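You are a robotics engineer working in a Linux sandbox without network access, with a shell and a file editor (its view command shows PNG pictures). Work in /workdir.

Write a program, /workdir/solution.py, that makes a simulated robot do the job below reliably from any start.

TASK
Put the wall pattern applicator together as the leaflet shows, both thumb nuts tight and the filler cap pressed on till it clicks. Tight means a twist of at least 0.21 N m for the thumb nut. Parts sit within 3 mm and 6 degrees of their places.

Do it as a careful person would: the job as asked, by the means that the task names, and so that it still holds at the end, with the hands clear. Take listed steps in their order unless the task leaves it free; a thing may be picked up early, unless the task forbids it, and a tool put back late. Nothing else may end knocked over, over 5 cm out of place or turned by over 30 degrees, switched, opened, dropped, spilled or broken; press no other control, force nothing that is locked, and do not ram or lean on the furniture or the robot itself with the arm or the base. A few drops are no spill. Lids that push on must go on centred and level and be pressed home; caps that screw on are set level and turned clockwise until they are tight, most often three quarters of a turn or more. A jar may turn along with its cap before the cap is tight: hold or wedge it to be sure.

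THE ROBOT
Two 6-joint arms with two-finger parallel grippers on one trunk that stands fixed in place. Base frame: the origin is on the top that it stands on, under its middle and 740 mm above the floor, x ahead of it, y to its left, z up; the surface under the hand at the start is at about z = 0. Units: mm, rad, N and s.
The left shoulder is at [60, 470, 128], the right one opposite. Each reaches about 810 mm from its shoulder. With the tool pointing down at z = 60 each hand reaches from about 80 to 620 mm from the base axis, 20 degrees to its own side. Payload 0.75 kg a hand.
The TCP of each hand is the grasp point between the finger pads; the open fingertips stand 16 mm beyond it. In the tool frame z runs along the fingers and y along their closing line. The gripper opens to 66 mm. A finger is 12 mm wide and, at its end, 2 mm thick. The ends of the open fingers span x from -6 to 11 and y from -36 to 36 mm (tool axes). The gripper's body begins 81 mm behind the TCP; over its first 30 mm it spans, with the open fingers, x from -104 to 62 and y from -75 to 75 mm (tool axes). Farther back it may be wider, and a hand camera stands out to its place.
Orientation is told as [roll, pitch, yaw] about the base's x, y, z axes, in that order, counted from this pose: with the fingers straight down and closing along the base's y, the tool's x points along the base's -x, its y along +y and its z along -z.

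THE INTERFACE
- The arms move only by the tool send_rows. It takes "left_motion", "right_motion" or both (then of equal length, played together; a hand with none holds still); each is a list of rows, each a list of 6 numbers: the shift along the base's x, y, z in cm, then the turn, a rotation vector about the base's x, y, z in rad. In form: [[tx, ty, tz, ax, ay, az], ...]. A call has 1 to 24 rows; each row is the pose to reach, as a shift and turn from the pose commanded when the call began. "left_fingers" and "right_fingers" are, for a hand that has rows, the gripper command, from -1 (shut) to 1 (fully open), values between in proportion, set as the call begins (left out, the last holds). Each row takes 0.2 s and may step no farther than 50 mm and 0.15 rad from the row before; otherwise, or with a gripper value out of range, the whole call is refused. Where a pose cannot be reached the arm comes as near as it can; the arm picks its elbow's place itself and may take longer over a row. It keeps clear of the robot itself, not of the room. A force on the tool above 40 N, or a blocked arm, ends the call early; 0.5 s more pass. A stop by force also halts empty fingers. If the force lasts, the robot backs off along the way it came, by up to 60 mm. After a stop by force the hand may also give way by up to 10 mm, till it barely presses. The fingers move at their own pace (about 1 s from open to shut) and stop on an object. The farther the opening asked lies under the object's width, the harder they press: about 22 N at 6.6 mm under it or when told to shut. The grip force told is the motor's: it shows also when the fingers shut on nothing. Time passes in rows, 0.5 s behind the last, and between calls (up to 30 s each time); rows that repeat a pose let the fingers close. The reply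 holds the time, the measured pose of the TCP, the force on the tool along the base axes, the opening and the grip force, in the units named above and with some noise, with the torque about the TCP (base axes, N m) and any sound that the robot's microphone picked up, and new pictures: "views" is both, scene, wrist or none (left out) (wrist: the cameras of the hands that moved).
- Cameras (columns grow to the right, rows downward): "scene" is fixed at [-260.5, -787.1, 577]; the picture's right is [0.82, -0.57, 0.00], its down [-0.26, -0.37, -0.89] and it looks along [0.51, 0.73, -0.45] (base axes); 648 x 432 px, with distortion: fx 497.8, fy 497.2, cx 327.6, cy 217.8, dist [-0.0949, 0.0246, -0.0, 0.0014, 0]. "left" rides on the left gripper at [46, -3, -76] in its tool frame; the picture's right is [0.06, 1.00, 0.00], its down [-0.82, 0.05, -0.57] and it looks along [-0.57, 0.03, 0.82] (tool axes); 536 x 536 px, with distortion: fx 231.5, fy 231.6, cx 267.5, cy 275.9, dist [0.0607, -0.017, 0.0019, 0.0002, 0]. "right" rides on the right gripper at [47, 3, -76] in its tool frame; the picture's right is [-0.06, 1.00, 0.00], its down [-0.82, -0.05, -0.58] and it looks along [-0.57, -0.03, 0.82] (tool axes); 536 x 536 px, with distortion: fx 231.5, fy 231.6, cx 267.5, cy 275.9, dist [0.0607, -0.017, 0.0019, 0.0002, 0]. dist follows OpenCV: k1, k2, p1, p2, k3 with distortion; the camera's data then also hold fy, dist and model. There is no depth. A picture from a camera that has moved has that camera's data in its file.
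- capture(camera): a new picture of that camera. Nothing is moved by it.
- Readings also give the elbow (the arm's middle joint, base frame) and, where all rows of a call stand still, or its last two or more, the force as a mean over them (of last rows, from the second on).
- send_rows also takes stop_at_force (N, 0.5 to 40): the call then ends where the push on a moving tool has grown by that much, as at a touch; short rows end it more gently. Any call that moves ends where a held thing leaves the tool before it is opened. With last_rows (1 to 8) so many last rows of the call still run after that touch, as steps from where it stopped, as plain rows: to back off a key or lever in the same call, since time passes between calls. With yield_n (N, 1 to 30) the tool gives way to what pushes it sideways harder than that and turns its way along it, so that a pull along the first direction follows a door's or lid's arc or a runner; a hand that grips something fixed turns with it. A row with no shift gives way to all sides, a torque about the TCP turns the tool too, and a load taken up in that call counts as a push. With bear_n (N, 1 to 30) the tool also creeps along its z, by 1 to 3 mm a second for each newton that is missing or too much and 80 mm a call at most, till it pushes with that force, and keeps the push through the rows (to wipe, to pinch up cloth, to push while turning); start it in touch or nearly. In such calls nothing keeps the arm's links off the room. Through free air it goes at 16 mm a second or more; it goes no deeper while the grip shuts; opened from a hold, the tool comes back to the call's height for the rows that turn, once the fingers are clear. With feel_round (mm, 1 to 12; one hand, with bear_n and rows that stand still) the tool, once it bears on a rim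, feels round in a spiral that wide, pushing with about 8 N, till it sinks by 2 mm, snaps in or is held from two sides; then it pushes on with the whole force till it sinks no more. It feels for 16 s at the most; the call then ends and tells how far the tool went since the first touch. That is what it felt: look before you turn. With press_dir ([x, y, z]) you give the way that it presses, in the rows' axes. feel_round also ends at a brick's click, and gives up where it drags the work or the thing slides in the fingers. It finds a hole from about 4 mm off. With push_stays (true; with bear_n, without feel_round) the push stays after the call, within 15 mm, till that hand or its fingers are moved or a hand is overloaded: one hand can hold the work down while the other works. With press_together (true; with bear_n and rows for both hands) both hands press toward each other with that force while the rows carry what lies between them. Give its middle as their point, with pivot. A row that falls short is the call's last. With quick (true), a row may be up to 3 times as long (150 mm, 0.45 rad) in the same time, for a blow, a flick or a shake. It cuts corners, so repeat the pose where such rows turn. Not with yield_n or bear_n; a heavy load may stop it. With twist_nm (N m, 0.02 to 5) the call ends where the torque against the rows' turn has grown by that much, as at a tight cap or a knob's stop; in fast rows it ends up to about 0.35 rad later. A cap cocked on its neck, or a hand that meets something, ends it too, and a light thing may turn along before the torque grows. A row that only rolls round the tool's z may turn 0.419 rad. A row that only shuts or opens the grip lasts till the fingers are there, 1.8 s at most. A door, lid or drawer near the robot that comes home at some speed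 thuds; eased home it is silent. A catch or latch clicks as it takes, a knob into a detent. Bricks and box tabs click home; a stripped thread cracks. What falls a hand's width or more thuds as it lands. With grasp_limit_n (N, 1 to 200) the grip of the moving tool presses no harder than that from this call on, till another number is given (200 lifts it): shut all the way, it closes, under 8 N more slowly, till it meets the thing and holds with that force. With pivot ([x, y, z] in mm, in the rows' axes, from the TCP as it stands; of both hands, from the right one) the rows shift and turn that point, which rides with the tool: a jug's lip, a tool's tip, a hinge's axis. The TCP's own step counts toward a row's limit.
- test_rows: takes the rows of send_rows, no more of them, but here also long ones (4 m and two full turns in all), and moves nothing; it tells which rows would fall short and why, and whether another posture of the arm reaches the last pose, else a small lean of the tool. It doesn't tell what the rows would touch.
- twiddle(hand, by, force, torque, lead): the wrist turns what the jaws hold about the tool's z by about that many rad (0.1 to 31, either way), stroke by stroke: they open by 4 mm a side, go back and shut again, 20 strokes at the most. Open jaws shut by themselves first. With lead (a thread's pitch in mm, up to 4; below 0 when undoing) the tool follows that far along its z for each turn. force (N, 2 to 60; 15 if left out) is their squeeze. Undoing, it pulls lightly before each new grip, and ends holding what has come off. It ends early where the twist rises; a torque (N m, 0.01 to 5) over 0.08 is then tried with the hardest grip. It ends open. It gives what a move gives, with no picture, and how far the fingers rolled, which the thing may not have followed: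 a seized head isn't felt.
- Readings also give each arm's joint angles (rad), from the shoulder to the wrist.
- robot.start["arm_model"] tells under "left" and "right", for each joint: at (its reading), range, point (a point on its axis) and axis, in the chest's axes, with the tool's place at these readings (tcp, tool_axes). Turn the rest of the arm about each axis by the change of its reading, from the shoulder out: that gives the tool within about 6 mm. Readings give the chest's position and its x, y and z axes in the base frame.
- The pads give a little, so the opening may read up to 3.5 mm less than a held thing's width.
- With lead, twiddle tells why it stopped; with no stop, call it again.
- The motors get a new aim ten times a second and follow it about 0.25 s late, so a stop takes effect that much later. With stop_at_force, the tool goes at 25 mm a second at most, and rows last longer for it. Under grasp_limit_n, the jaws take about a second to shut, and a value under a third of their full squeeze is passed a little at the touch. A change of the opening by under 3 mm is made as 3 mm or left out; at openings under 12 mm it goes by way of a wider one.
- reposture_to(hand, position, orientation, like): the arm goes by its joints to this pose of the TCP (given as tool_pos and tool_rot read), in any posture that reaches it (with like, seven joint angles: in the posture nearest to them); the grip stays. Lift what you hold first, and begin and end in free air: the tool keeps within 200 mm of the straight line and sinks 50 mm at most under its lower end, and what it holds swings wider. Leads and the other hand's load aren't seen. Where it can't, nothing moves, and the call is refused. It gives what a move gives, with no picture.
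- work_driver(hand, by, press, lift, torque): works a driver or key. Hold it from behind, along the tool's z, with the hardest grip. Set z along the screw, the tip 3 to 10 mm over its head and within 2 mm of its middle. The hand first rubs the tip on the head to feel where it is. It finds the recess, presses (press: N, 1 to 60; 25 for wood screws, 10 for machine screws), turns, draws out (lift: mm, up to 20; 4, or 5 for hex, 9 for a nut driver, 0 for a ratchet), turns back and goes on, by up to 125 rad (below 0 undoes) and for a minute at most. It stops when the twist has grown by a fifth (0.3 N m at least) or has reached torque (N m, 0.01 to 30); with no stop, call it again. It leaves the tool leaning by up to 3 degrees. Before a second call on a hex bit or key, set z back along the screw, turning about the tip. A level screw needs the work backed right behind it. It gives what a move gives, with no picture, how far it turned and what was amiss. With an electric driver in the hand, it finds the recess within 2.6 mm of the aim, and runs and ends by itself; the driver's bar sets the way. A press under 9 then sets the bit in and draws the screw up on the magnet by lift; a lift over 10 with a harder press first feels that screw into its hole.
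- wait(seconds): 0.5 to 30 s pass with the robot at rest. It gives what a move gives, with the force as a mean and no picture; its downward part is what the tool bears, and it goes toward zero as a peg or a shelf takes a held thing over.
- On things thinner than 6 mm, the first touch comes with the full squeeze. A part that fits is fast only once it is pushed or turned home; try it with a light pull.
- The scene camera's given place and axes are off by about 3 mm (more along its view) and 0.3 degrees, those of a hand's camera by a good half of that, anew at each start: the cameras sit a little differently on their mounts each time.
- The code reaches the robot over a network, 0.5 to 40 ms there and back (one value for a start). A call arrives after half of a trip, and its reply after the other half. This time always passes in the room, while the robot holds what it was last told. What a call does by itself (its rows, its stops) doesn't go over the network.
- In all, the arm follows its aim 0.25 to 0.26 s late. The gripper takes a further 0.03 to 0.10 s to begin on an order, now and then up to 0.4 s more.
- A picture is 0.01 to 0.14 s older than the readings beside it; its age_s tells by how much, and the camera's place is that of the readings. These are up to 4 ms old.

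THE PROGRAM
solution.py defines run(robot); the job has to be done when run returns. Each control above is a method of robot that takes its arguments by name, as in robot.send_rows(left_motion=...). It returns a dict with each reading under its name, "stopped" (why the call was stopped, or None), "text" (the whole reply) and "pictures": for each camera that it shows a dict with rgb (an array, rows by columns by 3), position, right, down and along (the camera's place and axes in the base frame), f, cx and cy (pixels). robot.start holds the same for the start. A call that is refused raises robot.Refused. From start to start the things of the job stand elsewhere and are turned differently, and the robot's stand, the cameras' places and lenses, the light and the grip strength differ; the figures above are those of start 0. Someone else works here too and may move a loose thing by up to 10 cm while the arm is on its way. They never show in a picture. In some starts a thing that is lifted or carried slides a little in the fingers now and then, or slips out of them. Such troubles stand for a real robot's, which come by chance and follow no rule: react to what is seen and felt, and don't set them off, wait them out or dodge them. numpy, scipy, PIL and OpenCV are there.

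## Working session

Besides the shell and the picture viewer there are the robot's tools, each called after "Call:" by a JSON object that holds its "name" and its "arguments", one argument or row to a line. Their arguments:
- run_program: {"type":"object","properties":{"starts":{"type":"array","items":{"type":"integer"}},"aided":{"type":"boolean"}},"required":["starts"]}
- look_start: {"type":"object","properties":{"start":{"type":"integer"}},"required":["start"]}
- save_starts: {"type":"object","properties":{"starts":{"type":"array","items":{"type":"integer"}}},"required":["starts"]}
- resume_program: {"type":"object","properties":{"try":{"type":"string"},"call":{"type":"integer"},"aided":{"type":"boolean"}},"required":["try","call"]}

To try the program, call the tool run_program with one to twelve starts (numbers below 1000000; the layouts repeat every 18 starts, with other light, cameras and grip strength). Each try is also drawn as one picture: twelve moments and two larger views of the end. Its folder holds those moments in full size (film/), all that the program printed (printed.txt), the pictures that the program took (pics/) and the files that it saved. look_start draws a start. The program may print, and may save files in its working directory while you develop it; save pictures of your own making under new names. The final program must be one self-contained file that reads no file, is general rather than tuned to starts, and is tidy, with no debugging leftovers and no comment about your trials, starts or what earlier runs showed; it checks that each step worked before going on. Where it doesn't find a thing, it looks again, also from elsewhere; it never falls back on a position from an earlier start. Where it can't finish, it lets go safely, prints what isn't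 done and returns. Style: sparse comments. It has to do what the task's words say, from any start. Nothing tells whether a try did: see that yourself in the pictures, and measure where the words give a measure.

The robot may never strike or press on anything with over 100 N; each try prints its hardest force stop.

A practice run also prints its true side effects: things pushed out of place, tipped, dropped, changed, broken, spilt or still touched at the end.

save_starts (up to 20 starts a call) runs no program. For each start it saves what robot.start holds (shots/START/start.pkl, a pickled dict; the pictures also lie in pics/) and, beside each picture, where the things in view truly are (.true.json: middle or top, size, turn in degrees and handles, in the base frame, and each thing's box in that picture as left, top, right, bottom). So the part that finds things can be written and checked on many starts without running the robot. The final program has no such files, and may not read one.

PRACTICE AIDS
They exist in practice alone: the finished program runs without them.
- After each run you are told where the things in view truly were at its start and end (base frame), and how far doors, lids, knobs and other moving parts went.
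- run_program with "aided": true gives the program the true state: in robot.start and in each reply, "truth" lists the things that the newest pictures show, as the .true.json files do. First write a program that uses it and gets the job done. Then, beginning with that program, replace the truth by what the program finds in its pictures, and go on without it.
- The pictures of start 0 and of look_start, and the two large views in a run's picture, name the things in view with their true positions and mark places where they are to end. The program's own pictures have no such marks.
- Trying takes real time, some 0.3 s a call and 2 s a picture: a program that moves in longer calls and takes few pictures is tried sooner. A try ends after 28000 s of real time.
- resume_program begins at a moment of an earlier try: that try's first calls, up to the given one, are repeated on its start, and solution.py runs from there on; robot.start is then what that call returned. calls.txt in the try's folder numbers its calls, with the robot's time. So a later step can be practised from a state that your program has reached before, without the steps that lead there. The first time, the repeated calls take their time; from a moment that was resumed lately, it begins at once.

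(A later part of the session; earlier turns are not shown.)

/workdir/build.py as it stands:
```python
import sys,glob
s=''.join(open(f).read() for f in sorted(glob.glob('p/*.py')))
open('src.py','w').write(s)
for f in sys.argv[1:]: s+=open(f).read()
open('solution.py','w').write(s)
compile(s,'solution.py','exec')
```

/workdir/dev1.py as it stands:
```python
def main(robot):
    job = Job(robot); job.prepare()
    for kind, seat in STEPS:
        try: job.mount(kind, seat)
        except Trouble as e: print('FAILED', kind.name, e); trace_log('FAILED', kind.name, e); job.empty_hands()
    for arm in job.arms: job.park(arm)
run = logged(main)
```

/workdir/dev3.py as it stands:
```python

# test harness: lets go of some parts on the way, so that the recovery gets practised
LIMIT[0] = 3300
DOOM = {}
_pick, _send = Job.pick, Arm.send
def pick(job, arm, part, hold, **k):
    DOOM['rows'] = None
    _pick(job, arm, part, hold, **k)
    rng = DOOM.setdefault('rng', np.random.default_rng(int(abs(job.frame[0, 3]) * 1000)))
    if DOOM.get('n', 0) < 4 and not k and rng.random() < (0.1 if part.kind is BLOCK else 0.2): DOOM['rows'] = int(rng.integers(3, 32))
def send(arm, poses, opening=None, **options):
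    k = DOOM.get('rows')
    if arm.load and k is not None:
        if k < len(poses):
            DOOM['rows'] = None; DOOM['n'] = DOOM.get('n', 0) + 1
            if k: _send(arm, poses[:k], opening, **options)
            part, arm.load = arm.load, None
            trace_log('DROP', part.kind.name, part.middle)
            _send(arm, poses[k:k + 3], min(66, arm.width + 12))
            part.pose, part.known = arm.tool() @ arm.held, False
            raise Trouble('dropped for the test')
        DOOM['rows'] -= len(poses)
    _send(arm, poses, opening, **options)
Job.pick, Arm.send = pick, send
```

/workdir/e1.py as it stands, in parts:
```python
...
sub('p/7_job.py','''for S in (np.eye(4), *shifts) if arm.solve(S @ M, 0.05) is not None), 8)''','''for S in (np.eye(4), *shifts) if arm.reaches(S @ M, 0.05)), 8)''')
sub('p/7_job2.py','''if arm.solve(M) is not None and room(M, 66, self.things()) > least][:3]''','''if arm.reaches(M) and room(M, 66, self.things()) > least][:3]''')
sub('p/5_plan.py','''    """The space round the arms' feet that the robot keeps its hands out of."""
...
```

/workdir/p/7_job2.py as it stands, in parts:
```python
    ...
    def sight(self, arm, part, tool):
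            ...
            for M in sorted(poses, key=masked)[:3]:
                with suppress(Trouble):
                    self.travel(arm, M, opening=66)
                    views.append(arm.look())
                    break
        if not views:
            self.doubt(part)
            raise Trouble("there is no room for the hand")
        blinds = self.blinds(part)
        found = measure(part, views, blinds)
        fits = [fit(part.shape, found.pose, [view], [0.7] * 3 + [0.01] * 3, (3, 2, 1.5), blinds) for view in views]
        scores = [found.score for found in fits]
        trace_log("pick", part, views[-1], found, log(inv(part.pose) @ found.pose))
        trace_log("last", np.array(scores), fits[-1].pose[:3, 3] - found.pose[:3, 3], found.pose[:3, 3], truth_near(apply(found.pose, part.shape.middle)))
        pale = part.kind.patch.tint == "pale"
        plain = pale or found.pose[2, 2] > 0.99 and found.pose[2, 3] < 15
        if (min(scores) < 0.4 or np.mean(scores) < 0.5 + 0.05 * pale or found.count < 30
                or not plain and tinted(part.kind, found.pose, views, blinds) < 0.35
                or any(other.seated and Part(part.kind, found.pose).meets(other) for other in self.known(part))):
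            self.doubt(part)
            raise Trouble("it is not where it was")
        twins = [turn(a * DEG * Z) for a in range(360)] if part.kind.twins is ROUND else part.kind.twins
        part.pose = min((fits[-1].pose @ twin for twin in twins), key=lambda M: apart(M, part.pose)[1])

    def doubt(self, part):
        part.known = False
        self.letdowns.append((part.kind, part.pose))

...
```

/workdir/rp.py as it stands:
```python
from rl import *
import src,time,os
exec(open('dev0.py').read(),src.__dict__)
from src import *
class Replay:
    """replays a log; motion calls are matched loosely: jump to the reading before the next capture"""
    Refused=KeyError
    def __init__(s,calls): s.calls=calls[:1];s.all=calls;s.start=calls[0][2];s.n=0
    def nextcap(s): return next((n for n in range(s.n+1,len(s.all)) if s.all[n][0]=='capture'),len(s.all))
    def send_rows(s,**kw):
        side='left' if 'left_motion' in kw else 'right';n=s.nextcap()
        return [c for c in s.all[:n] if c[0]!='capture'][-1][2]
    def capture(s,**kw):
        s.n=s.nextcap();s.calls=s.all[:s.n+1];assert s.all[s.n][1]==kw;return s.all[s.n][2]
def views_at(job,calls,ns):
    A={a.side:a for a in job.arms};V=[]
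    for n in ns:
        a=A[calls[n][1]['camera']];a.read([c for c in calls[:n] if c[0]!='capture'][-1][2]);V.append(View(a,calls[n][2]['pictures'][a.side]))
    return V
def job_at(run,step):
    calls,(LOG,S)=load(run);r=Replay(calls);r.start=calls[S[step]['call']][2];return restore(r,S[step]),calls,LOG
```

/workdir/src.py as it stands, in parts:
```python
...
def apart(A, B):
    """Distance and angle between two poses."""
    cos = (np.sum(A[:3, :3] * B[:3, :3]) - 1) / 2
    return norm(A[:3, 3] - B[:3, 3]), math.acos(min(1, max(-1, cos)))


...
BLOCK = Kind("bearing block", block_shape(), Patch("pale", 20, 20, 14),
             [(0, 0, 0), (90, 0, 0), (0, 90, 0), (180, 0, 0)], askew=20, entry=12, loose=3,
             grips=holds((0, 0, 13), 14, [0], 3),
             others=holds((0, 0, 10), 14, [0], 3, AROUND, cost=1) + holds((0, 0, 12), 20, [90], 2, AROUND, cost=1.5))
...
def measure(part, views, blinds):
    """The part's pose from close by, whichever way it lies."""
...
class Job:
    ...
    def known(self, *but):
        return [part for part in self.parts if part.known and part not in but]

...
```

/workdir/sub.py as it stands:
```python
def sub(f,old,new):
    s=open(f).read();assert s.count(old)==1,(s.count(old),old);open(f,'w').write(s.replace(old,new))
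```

```bash
cd /workdir && python3 - <<'E'
from sub import sub
sub('p/7_job2.py','''        blinds = self.blinds(part)
        found = measure(part, views, blinds)
''','''        alike = [other for other in self.known(part) if other.kind is part.kind and not other.seated]
        blinds = self.blinds(part, *alike)
        found = measure(part, views, blinds)
''')
sub('p/7_job2.py','''key=lambda M: apart(M, part.pose)[1])

''','''key=lambda M: apart(M, part.pose)[1])
        for other in filter(part.meets, alike):  # one thing was taken for two
            other.known, other.last = False, part.last

''')
sub('dev3.py',"DOOM.get('n', 0) < 4 and not k and rng.random() < (0.1 if part.kind is BLOCK else 0.2): DOOM['rows'] = int(rng.integers(3, 32))","DOOM.get('n', 0) < 4 and not k and rng.random() < (0.07 if part.kind is BLOCK else 0.25): DOOM['rows'] = int(rng.integers(6, 28))")
E
python3 build.py dev0.py dev1.py; time (seq 100 117 | OMP_NUM_THREADS=1 xargs -P2 -n1 python3 mock.py 2>&1 | cut -c1-150 | tail -20)
```

```text
  File "/workdir/mock.py", line 61, in <module>
    try: job.mount(kind,seat)
         ~~~~~~~~~^^^^^^^^^^^
  File "<string>", line 53, in mount
  File "/workdir/src.py", line 2137, in mount
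    return self.seat(part, seat)
           ~~~~~~~~~^^^^^^^^^^^^
  File "/workdir/src.py", line 2115, in seat
    arm, seat = self.fetch(part, seat)
                ~~~~~~~~~~^^^^^^^^^^^^
  File "/workdir/src.py", line 1898, in fetch
    self.sight(arm, part, tool)
    ~~~~~~~~~~^^^^^^^^^^^^^^^^^
  File "/workdir/src.py", line 1738, in sight
    or not plain and tinted(part.kind, found.pose, views, blinds) < 0.35
                     ~~~~~~^^^^^^^^^^^^^^^^^^^^^^^^^^^^^^^^^^^^^^
  File "/workdir/src.py", line 1247, in tinted
    tints = np.concatenate([view.tints_at(view.pixels(points))[view.shows(points) & ~hidden(blinds, view.eye, points, 0)]
                            ^^^^^^^^^^^^^
AttributeError: 'FV' object has no attribute 'tints_at'
real	1m25.018s
user	2m43.219s
sys	0m0.836s
```

```bash
cd /workdir && cat mock.py | cut -c1-220
```

```text
"""ideal robot: python3 mock.py <layout start> [-v]"""
from rp import *
import sys,glob
class Mock:
    class Refused(Exception): pass
    def __init__(s,last):
        s.start=dict(last);s.r=dict(last);s.calls=[('start',{},s.r)];s.rows=0;s.worst={};s.r['stopped']=None;s.r['t']=0;s.tag=''
    def bind(s,job): s.job=job;s.cmd={a.side:a.command.copy() for a in job.arms};s.nut=0
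    def send_rows(s,**kw):
        side='left' if 'left_motion' in kw else 'right';rows=kw[side+'_motion'];arm=[a for a in s.job.arms if a.side==side][0]
        assert 1<=len(rows)<=24,len(rows)
        r=s.r=dict(s.r);r['text']='';r['stopped']=None;c0=prev=s.cmd[side];q=arm.q
        for row in rows:
            M=placed(turn(row[3:])@c0,c0[:3,3]+10*np.array(row[:3]));d,a=apart(prev,M)
            pure=d<1e-6 and norm(log(inv(prev)@M)[3:5])<1e-2
            if d>50 or a>(.419 if pure else .15): raise s.Refused('row too long %.1f %.3f'%(d,a))
            prev=M;aim=inverse(side,M)
            if aim is None: r['text']='out of reach';prev=forward(side,q+sag(q));break
            aim[5]+=2*math.pi*round((q[5]-aim[5])/2/math.pi)
            e=aim-q-sag(q);q=q+np.sign(e)*np.maximum(abs(e)-friction(q),0)
            things=[t for t in s.job.things(arm.load,s.part)]+[(OTHER_HAND,o.tool()) for o in s.job.arms if o is not arm]
            if s.check:
                g=room(arm.tool(q),r[side+'_gripper_width'],things);k=s.tag
                if g<s.worst.get(k,(1,))[0]: s.worst[k]=(round(g,1),side,arm.tool(q)[:3,3].round(),sys._getframe(4).f_code.co_name,sys._getframe(5).f_code.co_name)
        if 'twist_nm' in kw:
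            s.nut+=1
            if s.nut%3==0: r['stopped']='the torque grew'
        s.cmd[side]=prev if not r['stopped'] else forward(side,q+sag(q));s.rows+=len(rows);r['t']+=.2*len(rows)+.5
        M=forward(side,q);r[side+'_tool_pos']=M[:3,3];r[side+'_tool_rot']=Rotation.from_matrix((M@inv(DOWN))[:3,:3]).as_euler('xyz');r[side+'_joint angles']=np.insert(q,2,0)
        if side+'_fingers' in kw:
            w=(kw[side+'_fingers']+1)*33
            if w==0 and sys._getframe(2).f_code.co_name=='grip': w=s.width-1
            r[side+'_gripper_width']=w
        s.calls.append(('send_rows',kw,r));return r
class FV:
    def __init__(s,arm): s.tool=arm.tool()
Arm.look=lambda arm:FV(arm)
src.measure=lambda part,views,blinds:Fit(part.pose,1,100,None)
src.best_fit=lambda shape,guesses,*a,**k:Fit(k['axes']@shift(z=-39) if len(guesses)==26 else guesses[len(guesses)//2],1,100,None)
Job.see_load=lambda *a:1
src.search=lambda shape,guesses,*a,**k:guesses
Job.see_frame=lambda job,v:job.frame
def locate(job,arm,part,seat,within=0): part.pose=job.frame@seat;return True
Job.locate=locate
Arm.tighten=lambda *a:True
_sp=Arm.spring
def spring(arm,*a): arm.clicked=True;return _sp(arm,*a)
Arm.spring=spring
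src.fit=lambda shape,M,*a,**k:Fit(M,1,100,None)
_pick=Job.pick
def pick(job,arm,part,hold,**k): arm.robot.width=hold.width;arm.robot.part=part;return _pick(job,arm,part,hold,**k)
Job.pick=pick
def seek(job,part): raise SystemExit('seek')
Job.seek=seek
def setup(n,check=True):
    S,last=pickle.load(open(glob.glob(f'v/stock_*{n}.pkl')[0],'rb'));r=Mock(last);job=restore(r,S);r.bind(job);src.TAP[0]=r;r.part=None;r.check=check;src.TXT.clear();return r,job
if __name__=='__main__':
    n=sys.argv[1];r,job=setup(n);t0=time.time();out=[]
    for k,(kind,seat) in enumerate(STEPS):
        r.tag=k;m=len(src.TXT);t=time.time()
        try: job.mount(kind,seat)
        except Trouble as e: out.append(f'\n  FAIL {k} {kind.name} {e}');continue
        L=src.TXT[m:];P=[l.split() for l in L if ' plan ' in l]
        out.append('%d:%s%s'%(k,''.join(('L' if 'left' in p else 'R') if 'True' in p else ('l' if 'left' in p else 'r') for p in P),'(%ds)'%(time.time()-t) if time.time()-t>8 else ''))
        out+=['\n  '+l+'\n' for l in L if 'TROUBLE' in l][:2]
    print(n,'sim %ds cpu %ds'%(r.r['t'],time.time()-t0),*out,{k:v for k,v in r.worst.items() if v[0]<0 and v[3] not in ('put_down','let_down') and k not in (9,14) and v[0]<-1})
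    if '-v' in sys.argv: print('\n'.join(l for l in src.TXT if ' plan ' in l or 'STEP' in l or 'TROU' in l))
```

```bash
cd /workdir; ls; cat mock.py | head -80
```

```text
a1.py
a2.py
a3.py
a4.py
a5.py
a6.py
base0.py
build.py
c10.py
c11.py
c12.py
c2.py
c3.py
c4.py
c5.py
c6.py
c7.py
c8.py
c9.py
cache.py
cal.py
cam_004_start0.pkl
cam_006_start0.pkl
cam_006_start13.pkl
cm.py
dev0.py
dev1.py
dev2.py
dev3.py
dev4.py
dev5.py
dev6.py
dev7.py
dev_a.py
dev_b.py
dev_c.py
dev_d.py
dev_h.py
dev_m.py
dev_n.py
dev_s.py
dev_state.py
dev_t.py
e1.py
e2.py
e3.py
e4.py
e5.py
e6.py
en.py
eng.py
ev.py
final.py
final_v1.py
final_v2.py
fs.py
lg.py
logs.py
lr.py
m10.py
m11.py
m12.py
m13.py
m14.py
m15.py
m16.py
m17.py
m18.py
m19.py
m20.py
m21.py
m22.py
m23.py
m24.py
m25.py
m26.py
m27.py
m28.py
m29.py
m3.py
m30.py
m31.py
m32.py
m33.py
m34.py
m35.py
m36.py
m37.py
m38.py
m39.py
m40.py
m41.py
m42.py
m43.py
m44.py
m45.py
m46.py
m9.py
me.py
me2.py
mem.txt
mock.py
mock2.py
mont.py
mp.py
nb.py
nh.py
off.py
old
p
p_v1
p_v2
p_v3
p_v4
p_v5
p_v6
pics
pl.py
plot.py
pm.py
px.py
rl.py
rp.py
runs
sag.py
sh.py
shots
sight_014_start0.pkl
sk.py
sk2.py
sk3.py
sk4.py
solution.py
src.py
st.py
start0
state.py
stk.py
sub.py
t1.py
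t2.py
t3.py
t4.py
t5.py
t6.py
t7.py
t8.py
t9.py
th.py
top.py
tx.py
v
w1.py
w10.py
w11.py
w12.py
w2.py
w3.py
w4.py
w5.py
w6.py
w7.py
w8.py
w9.py
x1.py
x10.py
x11.py
x12.py
x13.py
x2.py
x3.py
x4.py
x5.py
x6.py
x7.py
x8.py
x9.py
z.py
"""ideal robot: python3 mock.py <layout start> [-v]"""
from rp import *
import sys,glob
class Mock:
    class Refused(Exception): pass
    def __init__(s,last):
        s.start=dict(last);s.r=dict(last);s.calls=[('start',{},s.r)];s.rows=0;s.worst={};s.r['stopped']=None;s.r['t']=0;s.tag=''
    def bind(s,job): s.job=job;s.cmd={a.side:a.command.copy() for a in job.arms};s.nut=0
    def send_rows(s,**kw):
        side='left' if 'left_motion' in kw else 'right';rows=kw[side+'_motion'];arm=[a for a in s.job.arms if a.side==side][0]
        assert 1<=len(rows)<=24,len(rows)
        r=s.r=dict(s.r);r['text']='';r['stopped']=None;c0=prev=s.cmd[side];q=arm.q
        for row in rows:
            M=placed(turn(row[3:])@c0,c0[:3,3]+10*np.array(row[:3]));d,a=apart(prev,M)
            pure=d<1e-6 and norm(log(inv(prev)@M)[3:5])<1e-2
            if d>50 or a>(.419 if pure else .15): raise s.Refused('row too long %.1f %.3f'%(d,a))
            prev=M;aim=inverse(side,M)
            if aim is None: r['text']='out of reach';prev=forward(side,q+sag(q));break
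            aim[5]+=2*math.pi*round((q[5]-aim[5])/2/math.pi)
            e=aim-q-sag(q);q=q+np.sign(e)*np.maximum(abs(e)-friction(q),0)
            things=[t for t in s.job.things(arm.load,s.part)]+[(OTHER_HAND,o.tool()) for o in s.job.arms if o is not arm]
            if s.check:
                g=room(arm.tool(q),r[side+'_gripper_width'],things);k=s.tag
                if g<s.worst.get(k,(1,))[0]: s.worst[k]=(round(g,1),side,arm.tool(q)[:3,3].round(),sys._getframe(4).f_code.co_name,sys._getframe(5).f_code.co_name)
        if 'twist_nm' in kw:
            s.nut+=1
            if s.nut%3==0: r['stopped']='the torque grew'
        s.cmd[side]=prev if not r['stopped'] else forward(side,q+sag(q));s.rows+=len(rows);r['t']+=.2*len(rows)+.5
        M=forward(side,q);r[side+'_tool_pos']=M[:3,3];r[side+'_tool_rot']=Rotation.from_matrix((M@inv(DOWN))[:3,:3]).as_euler('xyz');r[side+'_joint angles']=np.insert(q,2,0)
        if side+'_fingers' in kw:
            w=(kw[side+'_fingers']+1)*33
            if w==0 and sys._getframe(2).f_code.co_name=='grip': w=s.width-1
            r[side+'_gripper_width']=w
        s.calls.append(('send_rows',kw,r));return r
class FV:
    def __init__(s,arm): s.tool=arm.tool()
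Arm.look=lambda arm:FV(arm)
src.measure=lambda part,views,blinds:Fit(part.pose,1,100,None)
src.best_fit=lambda shape,guesses,*a,**k:Fit(k['axes']@shift(z=-39) if len(guesses)==26 else guesses[len(guesses)//2],1,100,None)
Job.see_load=lambda *a:1
src.search=lambda shape,guesses,*a,**k:guesses
Job.see_frame=lambda job,v:job.frame
def locate(job,arm,part,seat,within=0): part.pose=job.frame@seat;return True
Job.locate=locate
Arm.tighten=lambda *a:True
_sp=Arm.spring
def spring(arm,*a): arm.clicked=True;return _sp(arm,*a)
Arm.spring=spring
src.fit=lambda shape,M,*a,**k:Fit(M,1,100,None)
_pick=Job.pick
def pick(job,arm,part,hold,**k): arm.robot.width=hold.width;arm.robot.part=part;return _pick(job,arm,part,hold,**k)
Job.pick=pick
def seek(job,part): raise SystemExit('seek')
Job.seek=seek
def setup(n,check=True):
    S,last=pickle.load(open(glob.glob(f'v/stock_*{n}.pkl')[0],'rb'));r=Mock(last);job=restore(r,S);r.bind(job);src.TAP[0]=r;r.part=None;r.check=check;src.TXT.clear();return r,job
if __name__=='__main__':
    n=sys.argv[1];r,job=setup(n);t0=time.time();out=[]
    for k,(kind,seat) in enumerate(STEPS):
        r.tag=k;m=len(src.TXT);t=time.time()
        try: job.mount(kind,seat)
        except Trouble as e: out.append(f'\n  FAIL {k} {kind.name} {e}');continue
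        L=src.TXT[m:];P=[l.split() for l in L if ' plan ' in l]
        out.append('%d:%s%s'%(k,''.join(('L' if 'left' in p else 'R') if 'True' in p else ('l' if 'left' in p else 'r') for p in P),'(%ds)'%(time.time()-t) if time.time()-t>8 else ''))
        out+=['\n  '+l+'\n' for l in L if 'TROUBLE' in l][:2]
    print(n,'sim %ds cpu %ds'%(r.r['t'],time.time()-t0),*out,{k:v for k,v in r.worst.items() if v[0]<0 and v[3] not in ('put_down','let_down') and k not in (9,14) and v[0]<-1})
    if '-v' in sys.argv: print('\n'.join(l for l in src.TXT if ' plan ' in l or 'STEP' in l or 'TROU' in l))
```

```bash
cd /workdir; sed -i 's/^src.search=lambda shape,guesses/src.tinted=lambda *a:1\nsrc.search=lambda shape,guesses/' mock.py; python3 build.py dev0.py dev1.py dev3.py; (time (seq 100 117 | OMP_NUM_THREADS=1 xargs -P2 -n1 python3 mock.py)) 2>&1 | tail -40 | cut -c1-260
```

```text
100 sim 910s cpu 21s 0:LL 1:rrLL 2:rrLL 3:RR 4:RR 5:RR 6:LL 7:LL 8:LL 9:RR 10:LL 11:RR 12:rrLL 13:rrRR 14:RR {}
101 sim 976s cpu 22s 0:rrLL 1:rrLL 2:rrLL 3:rrLL 4:RR 5:RR 6:LL 7:LL 8:LL 9:RR 10:rrLL 11:RR 12:LL 13:RR 14:LL {}
103 sim 926s cpu 23s 0:LL 1:LL 2:rrLL 3:RR 4:RR 5:RR 6:LL 7:LL 8:LL 9:rr 10:rrLL 11:RR 12:rrLL 13:rrRR 14:RR {}
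102 sim 943s cpu 25s 0:LL 1:rrLL 2:rrLL 3:RR 4:RR 5:rrRR 6:LL 7:LL 8:LL 9:RR 10:rrLL 11:RR 12:rrLL 13:RR 14:RR {}
104 sim 891s cpu 20s 0:LL 1:rrLL 2:rrLL 3:RR 4:RR 5:RR 6:LL 7:LL 8:LL 9:RR 10:rrLL 11:RR 12:rrLL 13:RR 14:RR {}
105 sim 888s cpu 25s 0:LL 1:rrLL 2:rrLL 3:RR 4:rrRR 5:RR 6:LL 7:LL 8:LL 9:RR 10:rrLL 11:RR 12:LL 13:RR 14:RR {2: (np.float64(-1.1), 'right', array([463., -72.,  26.]), 'descend', 'pick')}
107 sim 864s cpu 19s 0:LL 1:rrLL 2:rrLL 3:RR 4:RR 5:RR 6:LL 7:LL 8:LL 9:RR 10:RR 11:RR 12:rrLL 13:RR 14:RR {}
106 sim 1058s cpu 30s 0:LL 1:LL 2:LL 3:rrLL 4:rrLL 5:rrLL 6:LL 7:LL 8:LL 9:rr 10:rrLL 11:RR 12:LL 13:rrLL 14:llLL {}
108 sim 908s cpu 20s 0:rrLL 1:rrLL 2:rrLL 3:RR 4:RR 5:RR 6:LL 7:LL 8:LL 9:RR 10:LL 11:RR 12:LL 13:rrRR 14:RR {}
109 sim 933s cpu 23s 0:LL 1:rrLL 2:rrLL 3:RR 4:RR 5:RR 6:LL 7:LL 8:LL 9:rr 10:rrLL 11:RR 12:rrLL 13:RR 14:RR {11: (np.float64(-1.7), 'right', array([ 195., -403.,   44.]), 'descend', 'pick')}
110 sim 807s cpu 17s 0:LL 1:LL 2:rrLL 3:RR 4:RR 5:RR 6:LL 7:LL 8:LL 9:RR 10:RR 11:RR 12:rrLL 13:RR 14:RR {}
112 sim 841s cpu 16s 0:LL 1:LL 2:rrLL 3:RR 4:RR 5:RR 6:LL 7:LL 8:LL 9:RR 10:rrLL 11:RR 12:rrLL 13:RR 14:RR {}
111 sim 992s cpu 26s 0:rrLL 1:rrLL 2:rrLL 3:RR 4:RR 5:rrRR 6:LL 7:LL 8:LL 9:rr 10:LL 11:RR 12:rrLL 13:RR 14:RR {5: (np.float64(-2.7), 'right', array([ 136., -362.,   46.]), 'descend', 'pick')}
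113 sim 920s cpu 22s 0:rrLL 1:rrLL 2:rrLL 3:RR 4:RR 5:RR 6:LL 7:LL 8:LL 9:RR 10:LL 11:RR 12:rrLL 13:RR 14:LL {11: (np.float64(-2.1), 'right', array([ 339., -335.,   20.]), 'pick', 'fetch')}
114 sim 972s cpu 26s 0:rrLL 1:rrLL 2:rrLL 3:RR 4:RR 5:RR 6:LL 7:LL 8:LL 9:rr 10:LL 11:RR 12:rrLL 13:RR 14:RR {}
115 sim 858s cpu 22s 0:LL 1:LL 2:LL 3:RR 4:LL 5:rrRR 6:LL 7:LL 8:LL 9:rr 10:LL 11:RR 12:rrLL 13:RR 14:LL {}
116 sim 943s cpu 25s 0:rrLL 1:rrLL 2:rrLL 3:RR 4:RR 5:RR 6:LL 7:LL 8:LL 9:rr 10:LL 11:RR 12:rrLL 13:RR 14:RR {}
117 sim 779s cpu 19s 0:LL 1:llLL 2:RR 3:RR 4:RR 5:RR 6:LL 7:LL 8:LL 9:rr 10:RR 11:RR 12:RR 13:RR 14:RR {}

real	3m36.476s
user	6m55.661s
sys	0m0.975s
```

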